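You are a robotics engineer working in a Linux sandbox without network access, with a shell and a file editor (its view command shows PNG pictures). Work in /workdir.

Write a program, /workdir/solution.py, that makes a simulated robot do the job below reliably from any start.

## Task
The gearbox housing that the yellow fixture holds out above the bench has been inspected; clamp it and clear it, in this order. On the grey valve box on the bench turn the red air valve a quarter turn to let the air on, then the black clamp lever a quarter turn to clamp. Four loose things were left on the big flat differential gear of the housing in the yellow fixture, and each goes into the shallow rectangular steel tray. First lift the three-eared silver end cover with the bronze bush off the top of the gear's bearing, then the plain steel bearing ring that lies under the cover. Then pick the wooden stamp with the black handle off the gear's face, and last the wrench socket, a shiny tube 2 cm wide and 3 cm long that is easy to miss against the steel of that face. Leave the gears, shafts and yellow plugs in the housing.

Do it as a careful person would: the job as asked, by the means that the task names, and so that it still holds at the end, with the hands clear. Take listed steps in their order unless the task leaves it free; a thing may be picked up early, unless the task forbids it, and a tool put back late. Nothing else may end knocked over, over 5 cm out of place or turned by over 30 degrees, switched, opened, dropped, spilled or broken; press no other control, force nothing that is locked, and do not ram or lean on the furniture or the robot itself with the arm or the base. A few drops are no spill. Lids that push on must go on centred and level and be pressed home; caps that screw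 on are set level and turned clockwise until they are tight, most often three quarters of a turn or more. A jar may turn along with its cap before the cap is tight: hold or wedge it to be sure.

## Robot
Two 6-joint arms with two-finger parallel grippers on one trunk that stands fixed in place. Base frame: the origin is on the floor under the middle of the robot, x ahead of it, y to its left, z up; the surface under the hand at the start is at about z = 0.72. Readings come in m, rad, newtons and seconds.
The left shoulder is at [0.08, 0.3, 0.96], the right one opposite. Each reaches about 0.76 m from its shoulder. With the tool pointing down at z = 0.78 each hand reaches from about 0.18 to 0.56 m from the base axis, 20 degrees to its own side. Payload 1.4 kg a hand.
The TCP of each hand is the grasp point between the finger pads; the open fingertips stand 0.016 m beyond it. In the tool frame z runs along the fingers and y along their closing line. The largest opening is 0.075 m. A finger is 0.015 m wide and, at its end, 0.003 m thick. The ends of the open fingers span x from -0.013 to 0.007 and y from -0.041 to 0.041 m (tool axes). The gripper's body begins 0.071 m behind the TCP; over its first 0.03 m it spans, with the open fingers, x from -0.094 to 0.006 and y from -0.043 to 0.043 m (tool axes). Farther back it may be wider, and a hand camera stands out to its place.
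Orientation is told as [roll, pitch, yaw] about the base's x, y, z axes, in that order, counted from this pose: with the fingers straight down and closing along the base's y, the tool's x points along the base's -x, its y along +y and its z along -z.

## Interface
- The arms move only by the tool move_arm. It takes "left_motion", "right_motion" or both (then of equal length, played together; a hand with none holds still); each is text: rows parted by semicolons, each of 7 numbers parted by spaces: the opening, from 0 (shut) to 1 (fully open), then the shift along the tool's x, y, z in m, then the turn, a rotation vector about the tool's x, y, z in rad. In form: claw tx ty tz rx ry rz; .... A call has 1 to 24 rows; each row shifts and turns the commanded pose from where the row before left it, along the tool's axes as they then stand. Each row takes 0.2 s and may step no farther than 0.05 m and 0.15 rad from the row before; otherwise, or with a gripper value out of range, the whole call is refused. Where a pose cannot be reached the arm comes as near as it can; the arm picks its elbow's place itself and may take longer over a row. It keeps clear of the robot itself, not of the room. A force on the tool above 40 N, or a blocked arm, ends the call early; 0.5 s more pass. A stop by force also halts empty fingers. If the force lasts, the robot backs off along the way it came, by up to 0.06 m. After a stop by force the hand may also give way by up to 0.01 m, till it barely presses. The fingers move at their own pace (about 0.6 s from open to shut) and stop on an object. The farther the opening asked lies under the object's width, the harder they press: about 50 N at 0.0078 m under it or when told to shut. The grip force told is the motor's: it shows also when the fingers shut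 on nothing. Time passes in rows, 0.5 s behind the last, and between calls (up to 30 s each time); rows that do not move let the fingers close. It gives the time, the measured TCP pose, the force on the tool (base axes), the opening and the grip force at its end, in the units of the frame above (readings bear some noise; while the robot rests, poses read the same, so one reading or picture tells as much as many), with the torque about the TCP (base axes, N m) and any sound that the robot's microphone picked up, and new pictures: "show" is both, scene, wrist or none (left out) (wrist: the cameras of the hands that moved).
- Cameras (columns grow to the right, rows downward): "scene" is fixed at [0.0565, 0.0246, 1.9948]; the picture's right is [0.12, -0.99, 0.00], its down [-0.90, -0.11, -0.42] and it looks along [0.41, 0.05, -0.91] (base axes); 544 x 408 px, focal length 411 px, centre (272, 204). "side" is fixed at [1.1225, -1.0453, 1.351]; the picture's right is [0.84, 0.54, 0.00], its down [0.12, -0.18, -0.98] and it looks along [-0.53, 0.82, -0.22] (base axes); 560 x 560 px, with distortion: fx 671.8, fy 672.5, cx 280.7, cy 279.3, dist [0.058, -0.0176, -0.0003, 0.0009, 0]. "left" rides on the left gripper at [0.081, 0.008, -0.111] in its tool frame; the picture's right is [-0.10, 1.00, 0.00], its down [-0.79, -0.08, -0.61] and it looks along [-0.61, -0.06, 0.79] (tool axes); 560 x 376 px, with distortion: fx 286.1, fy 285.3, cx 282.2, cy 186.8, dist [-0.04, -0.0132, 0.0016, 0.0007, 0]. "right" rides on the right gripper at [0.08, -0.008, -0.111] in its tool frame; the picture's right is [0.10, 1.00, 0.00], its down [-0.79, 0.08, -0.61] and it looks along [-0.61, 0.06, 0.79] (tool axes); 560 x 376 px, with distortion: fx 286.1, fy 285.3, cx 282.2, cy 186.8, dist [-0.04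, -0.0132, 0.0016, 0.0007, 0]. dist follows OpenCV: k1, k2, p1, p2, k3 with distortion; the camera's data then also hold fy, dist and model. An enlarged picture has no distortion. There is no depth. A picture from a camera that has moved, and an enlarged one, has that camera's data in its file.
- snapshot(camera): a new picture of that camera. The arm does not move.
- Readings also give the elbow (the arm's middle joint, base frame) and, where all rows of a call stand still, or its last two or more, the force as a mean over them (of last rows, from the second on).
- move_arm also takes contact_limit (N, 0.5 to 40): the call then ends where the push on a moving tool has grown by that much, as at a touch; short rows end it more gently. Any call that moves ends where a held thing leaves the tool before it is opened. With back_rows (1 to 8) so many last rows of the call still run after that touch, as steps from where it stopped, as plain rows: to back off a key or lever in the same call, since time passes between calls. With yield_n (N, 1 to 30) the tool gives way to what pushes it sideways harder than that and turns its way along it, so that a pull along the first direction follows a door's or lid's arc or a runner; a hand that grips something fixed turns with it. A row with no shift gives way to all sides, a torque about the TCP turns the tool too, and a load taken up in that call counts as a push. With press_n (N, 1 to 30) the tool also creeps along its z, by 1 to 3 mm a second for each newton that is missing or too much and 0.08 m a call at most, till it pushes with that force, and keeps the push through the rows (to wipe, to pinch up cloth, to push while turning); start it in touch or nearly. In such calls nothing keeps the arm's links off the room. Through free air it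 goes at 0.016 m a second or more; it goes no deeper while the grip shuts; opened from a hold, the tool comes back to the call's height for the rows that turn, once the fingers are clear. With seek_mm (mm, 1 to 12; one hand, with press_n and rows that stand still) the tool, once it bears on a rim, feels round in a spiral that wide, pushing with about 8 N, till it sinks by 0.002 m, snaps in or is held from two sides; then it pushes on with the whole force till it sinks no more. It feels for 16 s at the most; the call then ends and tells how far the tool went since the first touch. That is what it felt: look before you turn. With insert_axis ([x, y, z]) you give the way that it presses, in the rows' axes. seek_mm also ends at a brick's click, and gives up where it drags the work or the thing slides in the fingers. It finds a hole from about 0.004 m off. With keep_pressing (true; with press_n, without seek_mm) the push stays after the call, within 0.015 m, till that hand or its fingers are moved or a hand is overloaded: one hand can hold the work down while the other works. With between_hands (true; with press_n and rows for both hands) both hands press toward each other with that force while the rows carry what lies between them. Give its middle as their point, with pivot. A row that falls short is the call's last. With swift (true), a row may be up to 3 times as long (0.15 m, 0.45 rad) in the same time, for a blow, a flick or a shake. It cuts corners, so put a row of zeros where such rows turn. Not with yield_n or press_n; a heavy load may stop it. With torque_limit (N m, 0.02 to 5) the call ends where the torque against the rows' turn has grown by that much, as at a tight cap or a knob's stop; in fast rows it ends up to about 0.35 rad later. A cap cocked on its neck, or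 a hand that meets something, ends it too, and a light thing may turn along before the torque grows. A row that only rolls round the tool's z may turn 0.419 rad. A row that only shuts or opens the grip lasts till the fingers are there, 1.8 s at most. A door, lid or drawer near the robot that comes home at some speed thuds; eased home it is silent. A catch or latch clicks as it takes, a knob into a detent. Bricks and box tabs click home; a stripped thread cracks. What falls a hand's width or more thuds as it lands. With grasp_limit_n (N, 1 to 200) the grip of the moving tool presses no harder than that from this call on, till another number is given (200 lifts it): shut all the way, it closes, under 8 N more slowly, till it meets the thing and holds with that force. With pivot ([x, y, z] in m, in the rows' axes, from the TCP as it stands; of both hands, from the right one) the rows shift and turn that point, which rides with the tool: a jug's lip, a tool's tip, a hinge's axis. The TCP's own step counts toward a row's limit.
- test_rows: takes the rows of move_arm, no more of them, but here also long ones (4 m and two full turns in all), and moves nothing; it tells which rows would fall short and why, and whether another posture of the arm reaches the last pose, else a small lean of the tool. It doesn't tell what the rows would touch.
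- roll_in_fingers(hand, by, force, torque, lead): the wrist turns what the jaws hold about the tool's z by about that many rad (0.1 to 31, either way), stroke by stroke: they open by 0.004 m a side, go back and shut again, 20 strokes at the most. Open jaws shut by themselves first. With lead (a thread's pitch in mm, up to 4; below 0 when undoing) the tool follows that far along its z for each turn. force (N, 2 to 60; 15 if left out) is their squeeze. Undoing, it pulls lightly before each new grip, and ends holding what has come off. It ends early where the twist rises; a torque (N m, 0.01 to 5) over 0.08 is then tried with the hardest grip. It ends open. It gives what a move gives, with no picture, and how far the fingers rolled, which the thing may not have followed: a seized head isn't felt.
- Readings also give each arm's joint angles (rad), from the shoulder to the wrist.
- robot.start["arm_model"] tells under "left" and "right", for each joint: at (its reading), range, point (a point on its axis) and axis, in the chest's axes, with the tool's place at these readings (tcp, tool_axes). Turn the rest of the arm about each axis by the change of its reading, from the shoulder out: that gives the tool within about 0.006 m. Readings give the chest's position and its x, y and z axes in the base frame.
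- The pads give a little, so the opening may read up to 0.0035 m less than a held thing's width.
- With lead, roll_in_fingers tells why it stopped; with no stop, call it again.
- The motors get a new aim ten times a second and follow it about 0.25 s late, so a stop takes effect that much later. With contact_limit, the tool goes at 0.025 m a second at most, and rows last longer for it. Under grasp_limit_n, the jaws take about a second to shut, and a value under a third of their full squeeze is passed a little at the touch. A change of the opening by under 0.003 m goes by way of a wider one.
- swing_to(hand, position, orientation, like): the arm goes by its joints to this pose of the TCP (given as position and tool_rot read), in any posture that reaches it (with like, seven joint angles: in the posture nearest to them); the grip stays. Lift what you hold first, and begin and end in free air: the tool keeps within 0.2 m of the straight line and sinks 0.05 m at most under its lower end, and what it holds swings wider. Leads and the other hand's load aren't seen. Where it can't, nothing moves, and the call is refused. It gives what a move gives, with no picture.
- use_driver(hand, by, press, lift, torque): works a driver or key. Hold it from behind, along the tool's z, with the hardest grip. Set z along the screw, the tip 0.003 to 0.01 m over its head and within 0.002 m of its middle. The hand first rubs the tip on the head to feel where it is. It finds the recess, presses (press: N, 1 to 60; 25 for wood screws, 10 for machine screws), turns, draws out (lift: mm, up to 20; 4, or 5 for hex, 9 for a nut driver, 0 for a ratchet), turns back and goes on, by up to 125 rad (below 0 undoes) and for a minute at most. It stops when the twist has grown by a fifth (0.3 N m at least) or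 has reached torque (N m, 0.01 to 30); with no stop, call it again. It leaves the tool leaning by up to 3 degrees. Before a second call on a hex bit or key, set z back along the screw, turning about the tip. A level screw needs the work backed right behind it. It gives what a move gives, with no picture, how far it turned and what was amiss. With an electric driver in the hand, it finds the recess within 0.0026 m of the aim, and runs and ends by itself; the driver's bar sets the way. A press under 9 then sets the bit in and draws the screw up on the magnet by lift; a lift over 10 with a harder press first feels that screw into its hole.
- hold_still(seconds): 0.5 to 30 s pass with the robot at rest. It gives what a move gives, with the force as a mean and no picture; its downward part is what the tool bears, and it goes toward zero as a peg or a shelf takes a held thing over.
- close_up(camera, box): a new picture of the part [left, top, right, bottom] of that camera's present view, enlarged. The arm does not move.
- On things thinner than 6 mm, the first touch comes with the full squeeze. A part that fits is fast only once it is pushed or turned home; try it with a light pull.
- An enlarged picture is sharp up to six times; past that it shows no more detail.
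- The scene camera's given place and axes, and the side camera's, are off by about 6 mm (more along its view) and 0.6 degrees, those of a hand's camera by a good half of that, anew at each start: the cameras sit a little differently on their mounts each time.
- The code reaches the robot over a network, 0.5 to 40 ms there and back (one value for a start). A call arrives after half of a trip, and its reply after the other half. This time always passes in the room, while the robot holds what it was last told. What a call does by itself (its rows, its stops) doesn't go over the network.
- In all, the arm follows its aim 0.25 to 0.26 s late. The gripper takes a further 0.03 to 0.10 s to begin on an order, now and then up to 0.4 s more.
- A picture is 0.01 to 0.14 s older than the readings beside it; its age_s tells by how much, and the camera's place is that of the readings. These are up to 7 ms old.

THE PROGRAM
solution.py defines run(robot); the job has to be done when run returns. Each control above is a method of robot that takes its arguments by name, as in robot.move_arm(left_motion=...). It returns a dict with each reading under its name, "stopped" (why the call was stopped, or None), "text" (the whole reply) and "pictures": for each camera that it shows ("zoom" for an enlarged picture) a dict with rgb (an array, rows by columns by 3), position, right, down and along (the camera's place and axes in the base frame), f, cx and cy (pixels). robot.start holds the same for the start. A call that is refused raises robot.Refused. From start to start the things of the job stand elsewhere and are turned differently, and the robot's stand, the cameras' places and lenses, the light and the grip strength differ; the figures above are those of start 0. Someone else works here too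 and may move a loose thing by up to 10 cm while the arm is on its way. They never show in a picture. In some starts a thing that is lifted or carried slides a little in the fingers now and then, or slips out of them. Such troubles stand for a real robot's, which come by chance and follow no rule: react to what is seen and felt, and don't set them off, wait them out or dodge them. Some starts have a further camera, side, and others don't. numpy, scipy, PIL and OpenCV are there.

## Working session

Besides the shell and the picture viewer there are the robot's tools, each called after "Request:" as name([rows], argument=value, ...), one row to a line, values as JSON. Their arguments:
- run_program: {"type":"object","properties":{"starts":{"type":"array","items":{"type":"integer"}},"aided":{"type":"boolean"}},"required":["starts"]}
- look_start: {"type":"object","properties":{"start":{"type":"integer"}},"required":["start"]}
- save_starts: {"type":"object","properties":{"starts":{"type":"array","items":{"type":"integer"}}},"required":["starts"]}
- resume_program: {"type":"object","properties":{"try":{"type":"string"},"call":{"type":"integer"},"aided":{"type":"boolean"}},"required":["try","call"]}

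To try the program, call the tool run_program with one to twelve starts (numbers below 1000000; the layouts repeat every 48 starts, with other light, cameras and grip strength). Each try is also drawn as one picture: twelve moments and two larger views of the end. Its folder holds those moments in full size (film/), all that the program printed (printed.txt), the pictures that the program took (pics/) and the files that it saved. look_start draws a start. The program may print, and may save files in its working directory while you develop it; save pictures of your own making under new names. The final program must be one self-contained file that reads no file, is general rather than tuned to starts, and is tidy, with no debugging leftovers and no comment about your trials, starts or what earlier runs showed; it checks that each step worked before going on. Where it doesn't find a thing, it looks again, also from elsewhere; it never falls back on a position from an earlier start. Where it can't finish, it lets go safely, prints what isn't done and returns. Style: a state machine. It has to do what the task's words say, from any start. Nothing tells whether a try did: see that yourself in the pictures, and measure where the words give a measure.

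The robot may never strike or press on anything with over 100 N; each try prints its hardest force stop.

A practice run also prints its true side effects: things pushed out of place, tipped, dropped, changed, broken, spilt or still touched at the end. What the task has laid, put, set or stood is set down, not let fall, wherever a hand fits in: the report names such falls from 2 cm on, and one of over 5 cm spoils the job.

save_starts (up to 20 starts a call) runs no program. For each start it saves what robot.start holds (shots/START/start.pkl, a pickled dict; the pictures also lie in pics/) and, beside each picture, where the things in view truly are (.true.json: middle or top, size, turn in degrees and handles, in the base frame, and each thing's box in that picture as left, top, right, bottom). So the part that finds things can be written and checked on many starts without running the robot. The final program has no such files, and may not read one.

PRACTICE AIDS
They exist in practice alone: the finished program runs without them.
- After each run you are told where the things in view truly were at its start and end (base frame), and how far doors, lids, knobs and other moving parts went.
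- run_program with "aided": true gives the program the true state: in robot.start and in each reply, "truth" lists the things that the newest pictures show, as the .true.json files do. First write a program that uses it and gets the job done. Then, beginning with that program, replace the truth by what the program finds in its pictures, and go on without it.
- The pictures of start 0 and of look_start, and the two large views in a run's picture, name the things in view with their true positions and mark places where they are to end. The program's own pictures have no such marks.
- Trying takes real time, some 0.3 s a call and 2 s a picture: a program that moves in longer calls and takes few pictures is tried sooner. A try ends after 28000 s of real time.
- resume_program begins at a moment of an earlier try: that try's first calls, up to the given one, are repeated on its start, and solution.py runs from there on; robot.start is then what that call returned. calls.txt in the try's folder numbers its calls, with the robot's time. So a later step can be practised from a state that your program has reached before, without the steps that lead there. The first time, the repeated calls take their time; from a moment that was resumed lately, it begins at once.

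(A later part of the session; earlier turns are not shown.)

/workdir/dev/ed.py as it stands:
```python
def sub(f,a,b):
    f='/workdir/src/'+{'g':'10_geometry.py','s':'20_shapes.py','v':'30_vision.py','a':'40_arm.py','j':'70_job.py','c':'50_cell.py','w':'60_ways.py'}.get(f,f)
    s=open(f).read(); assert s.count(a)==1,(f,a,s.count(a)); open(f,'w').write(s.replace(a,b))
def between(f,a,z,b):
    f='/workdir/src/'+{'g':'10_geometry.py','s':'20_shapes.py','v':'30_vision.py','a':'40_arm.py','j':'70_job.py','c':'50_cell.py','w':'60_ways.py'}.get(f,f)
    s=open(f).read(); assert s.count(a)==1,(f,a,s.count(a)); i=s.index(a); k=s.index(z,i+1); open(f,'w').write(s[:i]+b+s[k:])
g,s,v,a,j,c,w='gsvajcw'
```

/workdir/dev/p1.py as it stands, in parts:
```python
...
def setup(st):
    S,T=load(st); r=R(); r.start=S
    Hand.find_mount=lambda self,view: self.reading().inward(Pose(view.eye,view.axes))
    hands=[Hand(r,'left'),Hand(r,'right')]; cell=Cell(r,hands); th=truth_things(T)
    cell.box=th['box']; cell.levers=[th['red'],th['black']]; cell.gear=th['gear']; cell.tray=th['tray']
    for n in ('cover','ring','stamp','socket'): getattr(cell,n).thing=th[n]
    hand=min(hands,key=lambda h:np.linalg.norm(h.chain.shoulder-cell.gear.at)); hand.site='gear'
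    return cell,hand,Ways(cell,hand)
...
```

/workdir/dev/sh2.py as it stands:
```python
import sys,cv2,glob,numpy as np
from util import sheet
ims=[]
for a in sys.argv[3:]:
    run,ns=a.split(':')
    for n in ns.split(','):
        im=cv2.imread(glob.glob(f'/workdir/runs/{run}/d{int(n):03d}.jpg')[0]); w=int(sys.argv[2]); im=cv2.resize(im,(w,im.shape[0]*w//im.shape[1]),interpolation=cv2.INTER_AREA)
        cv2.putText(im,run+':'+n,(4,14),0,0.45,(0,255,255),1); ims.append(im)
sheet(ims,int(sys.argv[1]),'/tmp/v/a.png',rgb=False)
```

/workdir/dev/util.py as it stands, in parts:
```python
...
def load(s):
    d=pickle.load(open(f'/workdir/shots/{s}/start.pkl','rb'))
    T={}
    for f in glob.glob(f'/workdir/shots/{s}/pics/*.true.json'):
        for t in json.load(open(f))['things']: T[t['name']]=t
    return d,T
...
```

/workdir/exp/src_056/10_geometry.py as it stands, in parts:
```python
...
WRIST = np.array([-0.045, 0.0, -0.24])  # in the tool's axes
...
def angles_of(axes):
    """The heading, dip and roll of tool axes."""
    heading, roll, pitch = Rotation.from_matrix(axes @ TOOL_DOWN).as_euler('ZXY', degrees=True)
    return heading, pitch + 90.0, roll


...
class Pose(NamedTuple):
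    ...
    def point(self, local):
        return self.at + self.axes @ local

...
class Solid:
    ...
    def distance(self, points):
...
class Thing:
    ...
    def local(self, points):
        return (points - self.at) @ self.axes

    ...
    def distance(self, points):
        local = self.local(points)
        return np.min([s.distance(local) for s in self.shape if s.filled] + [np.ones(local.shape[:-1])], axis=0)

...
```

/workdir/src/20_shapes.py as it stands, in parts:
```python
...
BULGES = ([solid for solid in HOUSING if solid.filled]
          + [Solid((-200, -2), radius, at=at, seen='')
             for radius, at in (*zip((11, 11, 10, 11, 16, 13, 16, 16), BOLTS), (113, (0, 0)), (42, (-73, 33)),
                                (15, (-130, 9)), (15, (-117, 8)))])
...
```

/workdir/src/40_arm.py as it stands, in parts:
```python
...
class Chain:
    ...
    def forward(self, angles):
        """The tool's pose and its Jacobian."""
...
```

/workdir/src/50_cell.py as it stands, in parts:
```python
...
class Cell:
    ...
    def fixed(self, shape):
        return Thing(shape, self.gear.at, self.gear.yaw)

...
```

View /workdir/runs/058_start7/film.png

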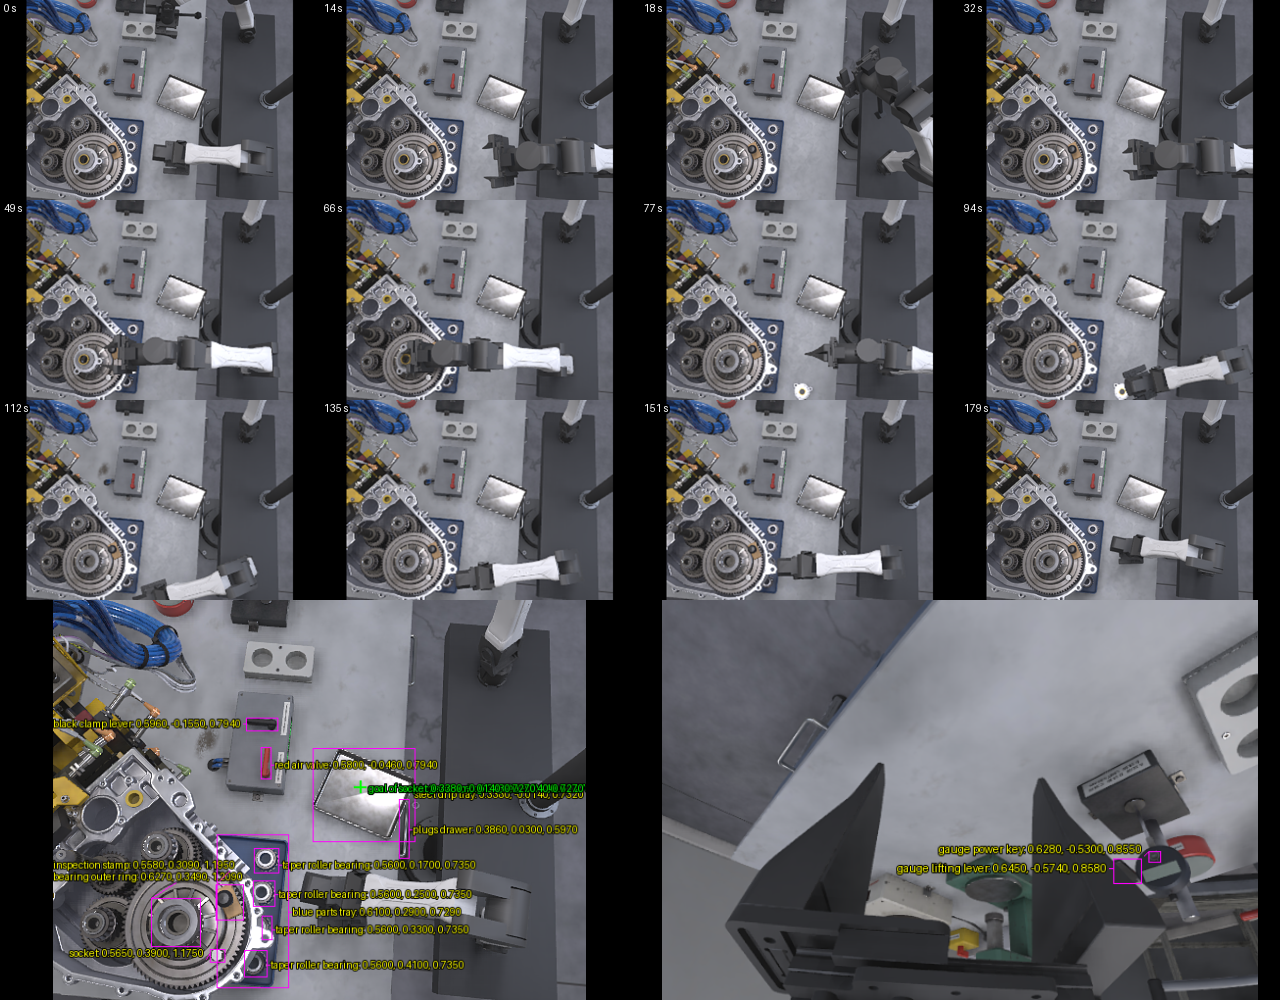

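```bash
cd /workdir/runs/058_start7; grep -n "register" log.txt | cut -c1-220; cat ../../dev/lib.py | head -60; sed -n 1,40p ../../dev/p1.py; cat printed.txt | tail -20 | cut -c1-200
```

```text
27:[ 25.3]   register tray 6 e 0.34 off [-0.3 26.6  7.6] [-2.8  0.6 -0.7] change [-0.3 26.6  7.6] [-2.8  0.6 -0.7] q [-0.6 -0.9  0.1  1.2  2.8  0.1] [-5.2 15.5  2.7]
34:[ 32.3]   register gear 10 e 0.36 off [-13.4  10.8   4. ] [-1.4  0.9 -1.3] change [-13.4  10.8   4. ] [-1.4  0.9 -1.3] q [-0.7 -0.5 -0.6  2.   0.8  1. ] [-3.9  5.9  4.3]
36:[ 38.5]   register gear 11 e 0.37 off [-13.2  12.2   0. ] [-0.5  0.5 -1. ] change [-1.  -0.6 -4.9] [ 1.  -0.4  0.2] q [-0.5 -0.3 -0.2  1.   0.   0.9] [-9.   8.9  0.3]
42:[ 50.5]   register gear 12 e 0.43 off [-7.9  7.7 -1.2] [-0.2  0.9 -1.1] change [ 4.7 -4.9 -1.2] [ 0.4  0.3 -0.2] q [-0.1 -0.1 -0.3  1.3  0.1  1.1] [-4.9  7.9  0.6]
45:[ 55.0]   register gear 14 e 0.42 off [-7.4  6.6 -1. ] [-0.3  0.4 -1. ] change [ 0.7 -1.1  0. ] [-0.2 -0.4  0.1] q [ 0.  -0.  -0.3  0.7  0.4  1. ] [-5.8  6.9 -0.3]
78:[ 88.8]   register tray 20 e 0.34 off [-6.1 26.8  8.2] [-2.7  1.6 -0.8] change [-6.4  0.4  0.9] [ 0.1  1.1 -0.1] q [-0.3 -0.8  0.1  2.2  2.7  0.5] [-6.8 14.3  3.3]
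import glob as _g
for _f in sorted(_g.glob('/workdir/src/*.py')): exec(compile(open(_f).read(),_f,'exec'))
from util import load,loadpic,sheet
import glob,time,pickle,json
np.set_printoptions(suppress=True,linewidth=200,precision=4)
def draw(view,pairs,s=1,flip=False,col=(255,0,0),im=None,txt=None):
    if im is None: im=cv2.resize(view.rgb,None,fx=s,fy=s,interpolation=cv2.INTER_CUBIC) if s!=1 else view.rgb.copy()
    if pairs is not None and len(pairs):
      for u,v in np.rint((view.pixels(pairs[:,0])+0.5)*s-0.5).astype(int):
        if 0<=u<im.shape[1] and 0<=v<im.shape[0]: im[v,u]=col; im[v,max(u-1,0)]=col
    if flip: im=im[::-1,::-1].copy()
    if txt: cv2.putText(im,txt,(4,16),0,0.5,(255,255,0),1,cv2.LINE_AA)
    return im
def truth_things(T):
    g=np.array(T['bearing outer ring']['centre']); yaw=T['bearing outer ring']['yaw']+90
    gear=Thing(GEAR+HOUSING,[g[0],g[1],FACE_Z],yaw)
    foot=lambda n:[*T[n]['centre'][:2],T[n]['foot_top_z'][0]]
    return dict(gear=gear,ring=Thing(RING,foot('bearing outer ring')),cover=Thing(COVER,foot('bearing end cover')),
      stamp=Thing(STAMP,foot('inspection stamp'),T['inspection stamp']['yaw']),socket=Thing(SOCKET,foot('socket')),
      tray=Thing(TRAY,foot('steel drip tray'),T['steel drip tray']['yaw']),box=Thing(VALVE_BOX,T['red air valve']['pivot'],yaw),
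      red=Thing(lever('red'),T['red air valve']['pivot'],yaw-90),black=Thing(lever('black'),T['black clamp lever']['pivot'],yaw))

def show(view,things,s=1,flip=False,txt=None,others=()):
    return draw(view,Sketch(view,things,others,0,3000).pairs,s,flip,txt=txt)

SH={'COVER':COVER,'RING':RING,'STAMP':STAMP,'SOCKET':SOCKET,'TRAY':TRAY,'VALVE_BOX':VALVE_BOX,'gear':GEAR+HOUSING,'red':lever('red'),'black':lever('black')}
def loadlook(f):
    L=pickle.load(open(f,'rb')); rgb=cv2.imdecode(L['jpg'],1)
    a=L['axes']; v=View(dict(position=L['eye'],right=a[:,0],down=a[:,1],along=a[:,2],f=L['f'],cx=L['centre'][0]+.5,cy=L['centre'][1]+.5,rgb=rgb))
    L['view']=v; L['th']=[Thing(SH[n],at,yaw) for n,at,yaw in L['things']]; L['names']=[t[0] for t in L['things']]; L['file']=f
    return L
def crop(view,things,box,s,txt=None):
    im=show(view,things,s); x0,y0,x1,y1=box; im=im[y0*s:y1*s,x0*s:x1*s][::-1,::-1].copy()
    if txt: cv2.putText(im,txt,(4,16),0,0.5,(255,255,0),1,cv2.LINE_AA)
    return im
from lib import *
class R: pass
def setup(st):
    S,T=load(st); r=R(); r.start=S
    Hand.find_mount=lambda self,view: self.reading().inward(Pose(view.eye,view.axes))
    hands=[Hand(r,'left'),Hand(r,'right')]; cell=Cell(r,hands); th=truth_things(T)
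    cell.box=th['box']; cell.levers=[th['red'],th['black']]; cell.gear=th['gear']; cell.tray=th['tray']
    for n in ('cover','ring','stamp','socket'): getattr(cell,n).thing=th[n]
    hand=min(hands,key=lambda h:np.linalg.norm(h.chain.shoulder-cell.gear.at)); hand.site='gear'
    return cell,hand,Ways(cell,hand)
def desc(g,cell,hand):
    if g.pose is None: return 'none'
    h,d,_=angles_of(g.pose.axes); return 'h%+4.0f d%2.0f m%5.1f'%(h-hand.heading_to(g.part.thing.at),d,g.merit*1000)
if __name__=='__main__':
  import sys
  for st in range(int(sys.argv[1]),48,2):
    cell,hand,w=setup(st); t=time.time()
    out=[desc(w.plan_grip(cell.cover),cell,hand)]; cell.cover.place='tray'
    out+=[desc(w.plan_grip(cell.ring),cell,hand),desc(w.plan_grip(cell.ring,cell.stamp),cell,hand),desc(w.plan_grip(cell.stamp),cell,hand)]
    d=cell.gear.at-hand.chain.shoulder
    print('%2d'%st,hand.side[0],'dist %.0f'%(1000*np.hypot(*d[:2])),'stamp at %+4.0f'%wrap(bearing(cell.stamp.thing.at-cell.gear.at)-bearing(-d)),' | '.join(out),'%.0fs'%(time.time()-t),flush=True)
Setback: the left arm stopped in row 8 (left hand): the held thing left the tool; the commanded pose is now the measured one.
Setback: the left arm stopped in row 12 (left hand): the arm was blocked (forearm on something outside); the commanded pose is now the measured one.
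Setback: the left arm stopped in row 8 (left hand): the arm was blocked (forearm on something outside); the commanded pose is now the measured one.
Setback: the left arm stopped in row 9 (left hand): the arm was blocked (forearm on something outside); the commanded pose is now the measured one.
Setback: the left arm stopped in row 4 (left hand): the arm was blocked; the commanded pose is now the measured one.
Setback: the left arm stopped in row 4 (left hand): the arm was blocked; the commanded pose is now the measured one.
Setback: the left arm stopped in row 4 (left hand): the arm was blocked; the commanded pose is now the measured one.
Setback: the left arm stopped in row 5 (left hand): the arm was blocked; the commanded pose is now the measured one.
Not done: the end cover, the bearing ring, the stamp, the socket.
[178.5] END real 350
```

```bash
cd /workdir/runs; grep -l "forearm\|upper arm\|wrist" */moves.txt | head -50; for f in $(grep -l "leant on" 04[6-9]*/moves.txt 05*/moves.txt); do echo $f $(grep -o "the [a-z ]* leant on [a-z ]*, up to [0-9]* N" $f | sort | uniq -c | sort -rn | head -2); done
```

```text
038_start67/moves.txt
044_start19/moves.txt
058_start0/moves.txt
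058_start7/moves.txt
058_start0/moves.txt 1 the left forearm leant on something, up to 8 N 1 the left forearm leant on something, up to 17 N
058_start7/moves.txt 2 the left forearm leant on something, up to 6 N 2 the left forearm leant on something, up to 20 N
```

```bash
cd /workdir/runs; for f in 038_start67 044_start19 058_start0; do echo $f; grep -B1 -A1 "forearm\|upper arm\|wrist" $f/moves.txt | cut -c1-300 | head -8;  grep "seek other33" $f/log.txt | cut -c1-120 | head -1; grep "register gear" $f/log.txt | tail -1 | cut -c1-220; done; grep -n "STOP\|STATE" 058_start0/log.txt | tail -22 | cut -c1-160
```

```text
038_start67
[124.4] right 18 cmd [ 388.9 -307.1  968.3] read-cmd [-5.1 -0.2 -2.3] [0.4 1.5 0. ] F [-2.3  1.  -0.6] w 28.9 [-0.04, -0.17, 0.0, 2.1, 0.62, 1.53, -0.06] []
[129.4] right 15 cmd [ 452.2 -283.2  929.4] read-cmd [0. 0. 0.] [0. 0. 0.] F [-0.8 -0.1  0.6] w 28.9 [0.04, 0.28, 0.0, 1.72, 0.75, 1.56, -0.03] ['the right forearm leant on something, up to 43 N', 'hardest press of base, trunk or arm so far: 41 N', 'stops so far: 1', 'stopped in row 9 (right hand): 
[133.6] right 18 cmd [ 394.8 -306.8  950. ] read-cmd [ 5.4  1.6 -4.6] [ 0.4 -1.8 -0.1] F [ 0.2 -0.7  0.8] w 28.9 [-0.03, -0.09, 0.0, 2.11, 0.53, 1.53, -0.05] ['hardest press of base, trunk or arm so far: 41 N', 'stops so far: 1']
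[136.5] right 14 cmd [ 459.8 -289.8  921.1] read-cmd [0. 0. 0.] [0. 0. 0.] F [-1.4 -1.   0.6] w 28.9 [0.02, 0.27, 0.0, 1.77, 0.65, 1.56, -0.03] ['the right forearm leant on something, up to 44 N', 'hardest press of base, trunk or arm so far: 42 N', 'stops so far: 2', 'stopped in row 8 (right hand): 
[140.9] right 19 cmd [ 394.8 -306.8  950. ] read-cmd [ 5.6  1.1 -7. ] [ 0.1 -1.5 -0.3] F [-2.8 -0.6 -1.3] w 28.9 [-0.03, -0.08, 0.0, 2.11, 0.53, 1.54, -0.04] ['hardest press of base, trunk or arm so far: 42 N', 'stops so far: 2']
[144.0] right 14 cmd [ 452.8 -287.5  922.4] read-cmd [0. 0. 0.] [0. 0. 0.] F [-0.1 -0.3  0.9] w 28.9 [0.03, 0.28, 0.0, 1.75, 0.71, 1.55, -0.04] ['the right forearm leant on something, up to 44 N', 'hardest press of base, trunk or arm so far: 43 N', 'stops so far: 3', 'stopped in row 8 (right hand): 
[148.2] right 18 cmd [ 394.8 -306.8  950. ] read-cmd [ 5.7  0.9 -1.7] [ 0.2 -1.2 -0.3] F [0.4 0.4 0.8] w 28.9 [-0.03, -0.08, 0.0, 2.09, 0.56, 1.54, -0.04] ['hardest press of base, trunk or arm so far: 43 N', 'stops so far: 3']
[152.7] right 14 cmd [ 453.2 -286.3  924.3] read-cmd [0. 0. 0.] [0. 0. 0.] F [ 0.7 -0.3  0.3] w 28.9 [0.03, 0.28, 0.0, 1.74, 0.72, 1.56, -0.03] ['the right forearm leant on something, up to 43 N', 'hardest press of base, trunk or arm so far: 43 N', 'stops so far: 4', 'stopped in row 8 (right hand): 
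[105.4]   register gear 19 e 0.59 off [  6.6   4.1 -15. ] [-0.8  3.1  2.8] change [0.2 1.  0.4] [-0.4 -0.3 -0.4] q [-0.2  0.6  0.2  2.4 -0.9  2.6] [6.7 1.5 1.6]
044_start19
[335.2] right 4 cmd [ 322.5 -345.   883. ] read-cmd [-2.4  1.1 -1.8] [0.  0.7 0.7] F [-3.8  0.9 -1.2] w 75.1 [-0.16, -0.16, 0.0, 2.38, 0.52, 1.57, -0.07] []
[341.2] right 5 cmd [ 414.7 -371.9  876.5] read-cmd [-37.5  10.7  20. ] [1.2 5.7 0.9] F [-23.9   5.8   1.8] w 37.9 [-0.19, 0.43, 0.0, 1.64, 1.1, 1.6, 0.1] ['the right forearm leant on something, up to 30 N']
[342.3] right 6 cmd [ 372.9 -359.7  898.6] read-cmd [0. 0. 0.] [0. 0. 0.] F [-2.2  1.2  1. ] w 37.9 [-0.18, 0.42, 0.0, 1.65, 1.11, 1.6, 0.1] ['the right forearm leant on something, up to 45 N', 'hardest press of base, trunk or arm so far: 45 N', 'stops so far: 1', 'stopped in row 3 (right hand): the
[346.5] right 18 cmd [ 436.9 -302.9 1282. ] read-cmd [-1.6 -2.2 -1.4] [-0.6 -1.1 -0.4] F [-2.1  0.2 -6.4] w 37.9 [-0.02, 0.0, 0.0, 0.9, 1.11, 1.54, -0.04] ['hardest press of base, trunk or arm so far: 45 N', 'stops so far: 1']
[  0.0]   seek other33 [4] at [ 656.9 -291.8 1161. ] yaw -45 moved [-1.1  2.9  0. ] e 0.69 t 0.00
[551.6]   register gear 86 e 0.37 off [  1.1   4.4 -13.7] [0.8 3.9 4.1] change [-2.2 -1.5  0.6] [-0.   0.5  0.2] q [-0.1  0.7 -0.7  3.9  0.9  3.8] [6.9 5.6 1.6]
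058_start0
[194.6] left 8 cmd [294.1 231.6 888.4] read-cmd [-2.2  0.9 -6.5] [ 0.3  0.9 -0.2] F [ 0.1  0.  -4.4] T [0.0, -0.03, 0.0] w 29.0 [0.26, 0.12, 0.0, 2.1, 0.92, 1.57, 0.13] []
[199.7] left 24 cmd [365.9 248.9 983.5] read-cmd [0. 0. 0.] [0. 0. 0.] F [ 1.3  0.6 -0.7] T [0.01, 0.01, -0.02] w 29.0 [0.16, 0.18, 0.0, 1.6, 1.22, 1.57, 0.04] ['the left forearm leant on something, up to 17 N', 'stops so far: 1', 'stopped in row 11 (left hand): the arm was blocked; the commanded po
[200.9] left 3 cmd [365.9 248.9 983.5] read-cmd [ 0.   0.  -0.1] [0. 0. 0.] F [ 0.  -0.9 -1.2] T [0.04, 0.03, 0.03] w 29.0 [0.16, 0.18, 0.0, 1.6, 1.22, 1.57, 0.04] ['stops so far: 1']
[206.5] left 19 cmd [ 402.2  266.6 1271.1] read-cmd [ -4.2  -0.3 -11.6] [ 0.2  3.  -0. ] F [1.6 0.7 3.7] T [0.01, 0.1, 0.06] w 29.0 [0.1, -0.03, 0.0, 0.9, 1.27, 1.58, 0.03] ['the left forearm leant on something, up to 8 N', 'stops so far: 1']
[214.9] left 24 cmd [363.2 136.5 951.9] read-cmd [-11.1   7.5 -15.8] [ 1.9  3.4 -0.3] F [-2.   1.4 -2.5] T [0.1, 0.11, 0.02] w 29.0 [0.6, -0.3, 0.0, 2.47, 0.11, 1.84, 0.21] ['stops so far: 1']
[  0.0]   seek other33 [4] at [ 640.   255.5 1161. ] yaw 0 moved [-2.1  1.4  0. ] e 0.62 t 0.00
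[117.8]   register gear 29 e 0.33 off [15.3  2.6 -2.3] [0.4 1.6 1.9] change [ 1.  -0.7 -0.4] [0.2 0.1 0.6] q [ 0.1  0.6 -0.1  1.1 -0.2 -1.9] [14.3  3.3  6.3]
61:[ 65.7] STATE recover end cover real 123
64:[ 70.2] STATE search end cover real 127
79:[ 77.7] STATE view_gear end cover real 164
86:[ 99.5] STATE choose_grip end cover real 188
88:[ 99.5] STATE approach end cover real 205
97:[117.8] STATE close_in end cover real 225
103:[126.8] STATE lift end cover real 232
108:[134.1] STATE carry end cover real 246
112:[134.1] STATE lay_down end cover real 249
115:[140.4]   STOP stopped in row 16 (left hand): the held thing left the tool; the commanded pose is now the measured one
117:[140.4] STATE recover end cover real 261
119:[141.6] STATE search end cover real 262
126:[145.2] STATE view_astray end cover real 277
134:[159.0] STATE pinch end cover real 332
147:[191.1] STATE lift end cover real 355
150:[194.6] STATE lay_down end cover real 361
152:[199.7]   STOP stopped in row 11 (left hand): the arm was blocked; the commanded pose is now the measured one
154:[199.7] STATE recover end cover real 372
156:[200.9] STATE carry end cover real 374
161:[206.5] STATE lay_down end cover real 389
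178:[236.3] STATE check_laid end cover real 444
184:[237.9] STATE withdraw bearing ring real 450
```

```bash
cd /workdir/dev; export PYTHONPATH=.:$PYTHONPATH; python - <<'E'
from p1 import *
import pprint
S,T=load(7)
pprint.pprint(S['arm_model']['left'])
gs=[]
for st in range(48):
    S,T=load(st); gs.append(T['bearing outer ring']['centre'][:2]+[T['bearing outer ring']['yaw']+90])
gs=np.array(gs); print(gs.min(0),gs.max(0))
cell,hand,w=setup(7)
print(cell.gear.at,cell.gear.yaw)
err=np.r_[np.radians([0,0,-0.3,0.7,0.4,1.0])]
for q in ([-0.22, 0.28, 1.62, 1.25, 1.54, 0.04],[-0.22, 0.28, 1.61, 1.29, 1.53, 0.04],[-0.18, 0.25, 1.63, 1.28, 1.53, 0.04],[-0.15, 0.25, 1.61, 1.3, 1.53, 0.04],[-0.1, 0.24, 1.59, 1.31, 1.53, 0.04],[-0.08, 0.24, 1.58, 1.31, 1.53, 0.04]):
    p=hand.chain.forward(np.array(q)+err)[0]; wr=p.point(WRIST)
    print(p.at,angles_of(p.axes)[1],wr,cell.gear.local(wr),cell.fixed(BULGES).distance(wr))
E
```

```text
{'at': [0.00401, 0.13806, 0.0, 2.06577, 0.9327, 1.56451, -0.00454],
 'axis': [[0.0, 0.0, -1.0],
          [0.004, 1.0, 0.0],
          [0.0, 0.0, 0.0],
          [0.004, 1.0, 0.0],
          [0.004, 1.0, 0.0],
          [1.0, -0.004, 0.0052],
          [-0.0052, 0.0063, 1.0]],
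 'point': [[0.06, 0.3, -0.0409],
           [0.08, 0.2999, 0.0],
           [0.08, 0.2999, 0.0],
           [0.1163, 0.2997, 0.2615],
           [0.3494, 0.2988, 0.1649],
           [0.3892, 0.2987, 0.0911],
           [0.3499, 0.2986, 0.0556]],
 'range': [[-2.58309, 3.01942],
           [-1.53589, 2.05949],
           [0.0, 0.0],
           [0.03491, 3.05433],
           [-1.53589, 1.53589],
           [0.03491, 3.10669],
           [-2.05949, 2.05949]],
 'slides': [False, False, False, False, False, False, False],
 'tcp': [0.3066, 0.2982, -0.0756],
 'tool_axes': [[-1.0, 0.0085, -0.0052],
               [0.0085, 0.9999, -0.0063],
               [0.0052, -0.0063, -1.0]]}
[  0.577  -0.303 -45.   ] [0.677 0.349 0.   ]
[0.627 0.349 1.161] 0.0
[0.351  0.3585 0.9529] 90.95114974648158 [0.3966 0.3772 1.1921] [-0.2304  0.0282  0.0311] 0.09329920747532373
[0.3446 0.3553 0.9571] 92.70117725799594 [0.3966 0.3779 1.1946] [-0.2304  0.0289  0.0336] 0.09431620449064172
[0.3439 0.3434 0.9606] 91.55664989381015 [0.3921 0.3631 1.1992] [-0.2349  0.0141  0.0382] 0.09857140320018173
[0.3453 0.3349 0.9657] 91.55664989381015 [0.3941 0.3531 1.2042] [-0.2329  0.0041  0.0432] 0.09893183832903764
[0.3491 0.3209 0.9729] 90.4120361954085 [0.394  0.3361 1.2124] [-0.233  -0.0129  0.0514] 0.10489889895916361
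[0.3519 0.3153 0.975 ] 89.83969630796969 [0.3947 0.3294 1.215 ] [-0.2323 -0.0196  0.054 ] 0.10700630024203579
```

```bash
cd /workdir/runs; for s in 3043 11 13 17; do echo == $s; sed -n '/DROP/,$p' 058_start$s/log.txt | grep -v "move \|drip tray\|jaws\|aim" | cut -c1-175 | head -36; done
```

```text
== 3043
[158.7] DROP bearing ring [ 622.8 -303.3 1241.6]
[160.0] STATE recover bearing ring real 301
[164.9] STATE search bearing ring real 306
[166.4]     TRUTH bearing outer ring [ 631. -300. 1201.] -125.0 tilt 45 [1.162, 1.24]
[166.4]   changes 31 0
[169.4]   changes 33 0
[172.2]   changes 35 0
[172.2]   recognise bearing outer ring 36 spot [ 645.5 -305.7 1166. ] foot [ 623.2 -298.6 1165.8] tilt 0 e 0.44
[172.2] STATE view_gear bearing ring real 333
[181.4]   seek bearing outer ring [37] at [ 638.2 -306.  1201. ] yaw 0 moved [-7.  -1.5  0. ] e 0.29 t 0.00
[181.4]   seek bearing outer ring [38] at [ 638.2 -306.  1201. ] yaw 0 moved [-7.  -1.5  0. ] e 0.29 t 0.00
[181.4]   seek inspection stamp [39] at [ 567.1 -283.4 1161. ] yaw 76 moved [0. 0. 0.] e 0.61 t 0.27
[181.4]   odd_spot [ 623.5 -234.7 1161. ] 2.28
[181.4]   register gear 40 e 0.42 off [ -7.5   0.5 -12.6] [0.4 3.4 3.3] change [2.2 0.2 1.2] [ 0.3 -0.3 -0. ] q [-0.8  0.1 -0.1  3.4 -0.1  2.7] [ 1.1  3.  -1.1]
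[181.4]   seek bearing outer ring [41] at [ 658.9 -297.  1201. ] yaw 0 moved [13.7  7.5  0. ] e 0.34 t 0.00
[181.4]   seek bearing outer ring [42] at [ 658.9 -297.  1201. ] yaw 0 moved [13.7  7.5  0. ] e 0.34 t 0.00
[181.4] STATE search bearing ring real 348
[181.4]   changes 44 0
[188.1]   changes 46 0
[190.9]   changes 48 0
[190.9]   recognise bearing outer ring 49 spot [ 645.5 -305.7 1166. ] foot [ 612.6 -298.9 1170. ] tilt 39 e 0.44
[190.9] STATE view_astray bearing ring real 372
[200.2]   register gear 50 e 0.40 off [ -7.3  -0.1 -12.4] [0.3 3.4 3.2] change [ 0.4 -0.7 -0. ] [-0.1  0.  -0.2] q [-0.8  0.1 -0.   3.3 -0.1  2.5] [ 1.   2.  -0.9]
[203.4]   seek bearing outer ring [51] at [ 631.5 -301.9 1216.1] yaw -32 moved [23.6 -4.6 24.6] e 0.29 t 0.00
[203.4] TROUBLE the bearing ring is not where it was
[203.4] STATE recover bearing ring real 388
[208.3] STATE search bearing ring real 392
[208.3]   changes 53 0
[211.5]   changes 55 0
[214.6]   changes 57 0
[214.6]   recognise bearing outer ring 58 spot [ 645.5 -305.7 1166. ] foot [ 657.8 -348.8 1164.4] tilt 112 e 0.32
[214.6] STATE give_up bearing ring real 414
[214.6] END real 414
== 11
[146.3] DROP bearing ring [ 605.9  292.8 1231.5]
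[147.6] STATE recover bearing ring real 280
[152.6] STATE search bearing ring real 285
[154.3]     TRUTH bearing outer ring [ 596.  298. 1199.] -90.0 tilt 38 [1.171, 1.226]
[154.3]   changes 30 0
[157.3]   changes 32 0
[160.2]   changes 34 0
[160.2]   recognise bearing outer ring 35 spot [ 625.9  293.  1166. ] foot [ 587.3  296.2 1169.8] tilt 39 e 0.45
[160.2] STATE view_gear bearing ring real 314
[169.5]   seek bearing outer ring [36] at [ 622.8  287.1 1201. ] yaw 0 moved [-2.9 -6.2  0. ] e 0.24 t 0.00
[169.5]   seek bearing outer ring [37] at [ 622.8  287.1 1201. ] yaw 0 moved [-2.9 -6.2  0. ] e 0.24 t 0.00
[169.5]   seek inspection stamp [38] at [ 556.5  253.7 1161. ] yaw -60 moved [0.1 0.1 0. ] e 0.51 t 0.59
[169.5]   odd_spot [ 561.9  328.  1161. ] 2.67
[169.5]   register gear 39 e 0.38 off [-2.6 -3.5 -0.6] [-0.9  0.8  2. ] change [0.9 1.3 1.3] [ 0.1 -0.1  0.4] q [ 1.   0.3 -0.2  0.7  1.8 -1.6] [-2.2 -3.9  2.2]
[169.5]   seek bearing outer ring [40] at [ 638.9  292.9 1201. ] yaw 0 moved [13.2 -0.4  0. ] e 0.30 t 0.00
[169.5]   seek bearing outer ring [41] at [ 638.9  292.9 1201. ] yaw 0 moved [13.2 -0.4  0. ] e 0.30 t 0.00
[169.5] STATE search bearing ring real 329
[169.5]   changes 43 0
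[176.0]   changes 45 0
[179.0]   changes 47 0
[179.0]   recognise bearing outer ring 48 spot [ 625.9  293.  1166. ] foot [ 587.3  296.2 1169.7] tilt 40 e 0.47
[179.0] STATE view_astray bearing ring real 361
[188.8]   register gear 49 e 0.40 off [-2.7 -3.6 -0.6] [-0.9  0.9  2. ] change [-0.  -0.2 -0. ] [-0.   0.1 -0. ] q [ 1.   0.3 -0.1  0.7  1.8 -1.6] [-2.5 -4.2  2.8]
[191.9]   seek bearing outer ring [50] at [ 610.1  290.5 1192. ] yaw -24 moved [26.5 -9.2  0.5] e 0.30 t 0.00
[191.9] TROUBLE the bearing ring is not where it was
[191.9] STATE recover bearing ring real 377
[196.8] STATE search bearing ring real 380
[196.8]   changes 52 0
[199.9]   changes 54 0
[202.8]   changes 56 0
[202.8]   recognise bearing outer ring 57 spot [ 625.9  293.  1166. ] foot [ 624.5  242.  1165.3] tilt 128 e 0.39
[202.8] STATE give_up bearing ring real 404
[202.8] END real 404
== 13
[142.0] DROP bearing ring [ 625.5  312.5 1231.1]
[143.3] STATE recover bearing ring real 272
[148.0] STATE search bearing ring real 277
[150.4]     TRUTH bearing outer ring [ 602.  314. 1199.] -98.0 tilt 39 [1.164, 1.234]
[150.4]   changes 30 0
[153.2]   changes 32 0
[155.9]   changes 34 0
[155.9]   recognise bearing outer ring 35 spot [ 643.7  290.3 1166. ] foot [ 618.9  309.2 1169.9] tilt 39 e 0.48
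[155.9] STATE view_gear bearing ring real 307
[165.6]   seek bearing outer ring [36] at [ 633.8  296.  1201. ] yaw 0 moved [-9.7  4.9  0. ] e 0.21 t 0.00
[165.6]   seek bearing outer ring [37] at [ 633.8  296.  1201. ] yaw 0 moved [-9.7  4.9  0. ] e 0.21 t 0.00
[165.6]   seek inspection stamp [38] at [ 573.2  250.4 1161. ] yaw -60 moved [-0.3 -0.1  0. ] e 0.52 t 0.73
[165.6]   odd_spot [ 579.7  330.3 1161. ] 2.45
[165.6]   register gear 39 e 0.34 off [ 20.4  -7.  -15.5] [2.  4.9 1.2] change [-2.  -1.7  0.2] [ 0.8  0.1 -0.2] q [ 0.4  1.   0.3  3.6 -1.7 -1.1] [24.4 -0.6  3.4]
[165.6]   seek bearing outer ring [40] at [ 647.9  299.3 1201. ] yaw 0 moved [4.4 8.2 0. ] e 0.20 t 0.00
[165.6]   seek bearing outer ring [41] at [ 647.9  299.3 1201. ] yaw 0 moved [4.4 8.2 0. ] e 0.20 t 0.00
[165.6] STATE search bearing ring real 322
[165.6]   changes 43 0
[171.6]   changes 45 1
[171.6]   recognise bearing outer ring 46 spot [644.9 349.6 720. ] foot [623.7 381.8 718.4] tilt 113 e 0.30
[177.1]   changes 48 1
[177.1]   recognise bearing outer ring 49 spot [522.9  79.7 720. ] foot [562.7  92.2 719.1] tilt 178 e 0.23
[177.1]   recognise bearing outer ring 50 spot [ 643.7  290.3 1166. ] foot [ 619.   309.3 1169.7] tilt 40 e 0.48
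[177.1] STATE view_astray bearing ring real 362
[189.6]   register gear 51 e 0.37 off [ 20.3  -6.6 -16.2] [1.7 4.7 0.9] change [-0.2  0.5 -0.7] [-0.4 -0.1 -0.5] q [ 0.4  0.9  0.3  3.5 -1.4 -0.6] [24.6 -0.9  2.2]
[192.6]   seek bearing outer ring [52] at [ 632.5  303.4 1186.4] yaw -156 moved [10.3 -9.9 -5.1] e 0.21 t 0.00
[192.6] TROUBLE the bearing ring is not where it was
[192.6] STATE recover bearing ring real 377
[197.4] STATE search bearing ring real 381
[197.4]   changes 54 0
[200.6]   changes 56 1
[200.6]   recognise bearing outer ring 57 spot [635.7 339.6 720. ] foot [624.9 374.  718. ] tilt 53 e 0.14
[206.8]   changes 59 1
[206.8]   recognise bearing outer ring 60 spot [518.7  82.1 720. ] foot [562.5  92.1 718.5] tilt 2 e 0.22
[206.8]   recognise bearing outer ring 61 spot [ 643.7  290.3 1166. ] foot [ 686.3  311.4 1163.8] tilt 54 e 0.32
[206.8] STATE give_up bearing ring real 418
== 17
[148.6] DROP bearing ring [ 612.6  264.9 1229.6]
[149.9] STATE recover bearing ring real 272
[154.7] STATE search bearing ring real 275
[157.1]     TRUTH bearing outer ring [ 601.  266. 1199.] -95.0 tilt 39 [1.163, 1.234]
[157.1]   changes 30 0
[160.0]   changes 32 0
[162.7]   changes 34 0
[162.7]   recognise bearing outer ring 35 spot [ 629.6  246.  1166. ] foot [ 606.8  268.9 1161.7] tilt 30 e 0.46
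[162.7] STATE view_gear bearing ring real 301
[172.0]   seek bearing outer ring [36] at [ 619.7  253.  1201. ] yaw 0 moved [-9.2  6.3  0. ] e 0.22 t 0.00
[172.0]   seek bearing outer ring [37] at [ 619.7  253.  1201. ] yaw 0 moved [-9.2  6.3  0. ] e 0.22 t 0.00
[172.0]   seek inspection stamp [38] at [ 560.1  205.6 1161. ] yaw -58 moved [ 0. -0.  0.] e 0.54 t 0.71
[172.0]   odd_spot [ 565.6  282.  1161. ] 2.46
[172.0]   register gear 39 e 0.43 off [-3.1 -7.1 14. ] [ 0.5 -3.1 -0.9] change [ 5.5 -5.4  1.5] [ 0.7  0.1 -0.4] q [-1.2  0.5 -0.1 -3.5 -1.6  0.5] [-14.9  -8.5   4.5]
[172.0]   seek bearing outer ring [40] at [ 639.3  260.7 1201. ] yaw 0 moved [10.4 14.   0. ] e 0.19 t 0.00
[172.0]   seek bearing outer ring [41] at [ 639.3  260.7 1201. ] yaw 0 moved [10.4 14.   0. ] e 0.19 t 0.00
[172.0] STATE search bearing ring real 318
[172.0]   changes 43 0
[178.6]   changes 45 0
[181.4]   changes 47 0
[181.4]   recognise bearing outer ring 48 spot [ 629.6  246.  1166. ] foot [ 602.6  265.8 1173. ] tilt 33 e 0.46
[181.4] STATE view_astray bearing ring real 344
[190.8]   register gear 49 e 0.43 off [-4.  -7.7 14.4] [ 0.6 -3.  -0.9] change [-0.9 -0.4  0.4] [0.1 0.2 0. ] q [-1.2  0.6 -0.2 -3.3 -1.7  0.5] [-15.5  -8.8   5.2]
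[194.1]   seek bearing outer ring [50] at [ 582.6  277.3 1222.5] yaw -99 moved [-21.2   7.4  31. ] e 0.14 t 0.00
[194.1] TROUBLE the bearing ring is not where it was
[194.1] STATE recover bearing ring real 360
[199.0] STATE search bearing ring real 363
[199.0]   changes 52 0
[199.0]   recognise bearing outer ring 53 spot [ 629.6  246.  1166. ] foot [ 611.5  271.4 1164.1] tilt 3 e 0.39
[199.0] STATE give_up bearing ring real 378
[199.0] END real 378
```

```bash
cd /workdir/dev; export PYTHONPATH=.:$PYTHONPATH; python sh2.py 2 640 058_start11:48,50 058_start13:50,52 058_start3043:49,51; cat g1.py; cat g2.py
```

```text
from lib import *
from p1 import setup
cases=[('056_start3043',sorted(glob.glob('../runs/056_start3043/pics/*_zoom.png'))[-1],[.6455,-.3057],19),('039_start5','../runs/039_start5/pics/079_zoom.png',[.6299,.2477],5)]
ims=[]
for name,f,g,st in cases:
    v=View(loadpic(f)); cell,hand,w=setup(st); spot=np.r_[g,FACE_Z]; part=cell.ring
    for rests,leans in (([(0,0)],[(22,0),(158,0)]),([(0,0)],[(45,0),(135,0)])):
        part.rests,part.leans=rests,leans
        t0=time.time(); t,e=recognise(v,part,spot,0.09,[cell.box])
        print(name,f,leans,t.world([0,0,.008])*1000,np.degrees(np.arccos(t.axes[2,2])),bearing(t.axes[:,2]),e,time.time()-t0)
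        ims.append(show(v,[t],1,txt='%.2f'%e))
sheet(ims,2,'/tmp/v/a.png')
from lib import *
from p1 import setup
import sys
for st in map(int,sys.argv[1:]):
    cell,hand,w=setup(st); cell.cover.place='tray'; cell.cover.thing=None; part=cell.ring; part.place='astray'
    to=bearing(hand.chain.shoulder-cell.gear.at); out=[]
    for rel in (-90,-60,-30,0,30,60,90):
        ax=spin(to+rel)@rot([0,math.radians(42),0]); c=cell.gear.at+level(to+rel)*0.024+UP*0.039
        part.thing=Thing(RING,c-ax[:,2]*0.008,ax)
        try:
            g=w.plan_pinch(part); h,d,r=angles_of(g.pose.axes); out.append('%+3d: h%+3.0f d%2.0f r%+3.0f o%2.0f m%4.1f'%(rel,h-hand.heading_to(c),d,r,g.opening*1000,g.merit*1000))
        except Trouble: out.append('%+3d: none'%rel)
    print(st,'stamp %+4.0f'%wrap(bearing(cell.stamp.thing.at-cell.gear.at)-to),' | '.join(out),flush=True)
```

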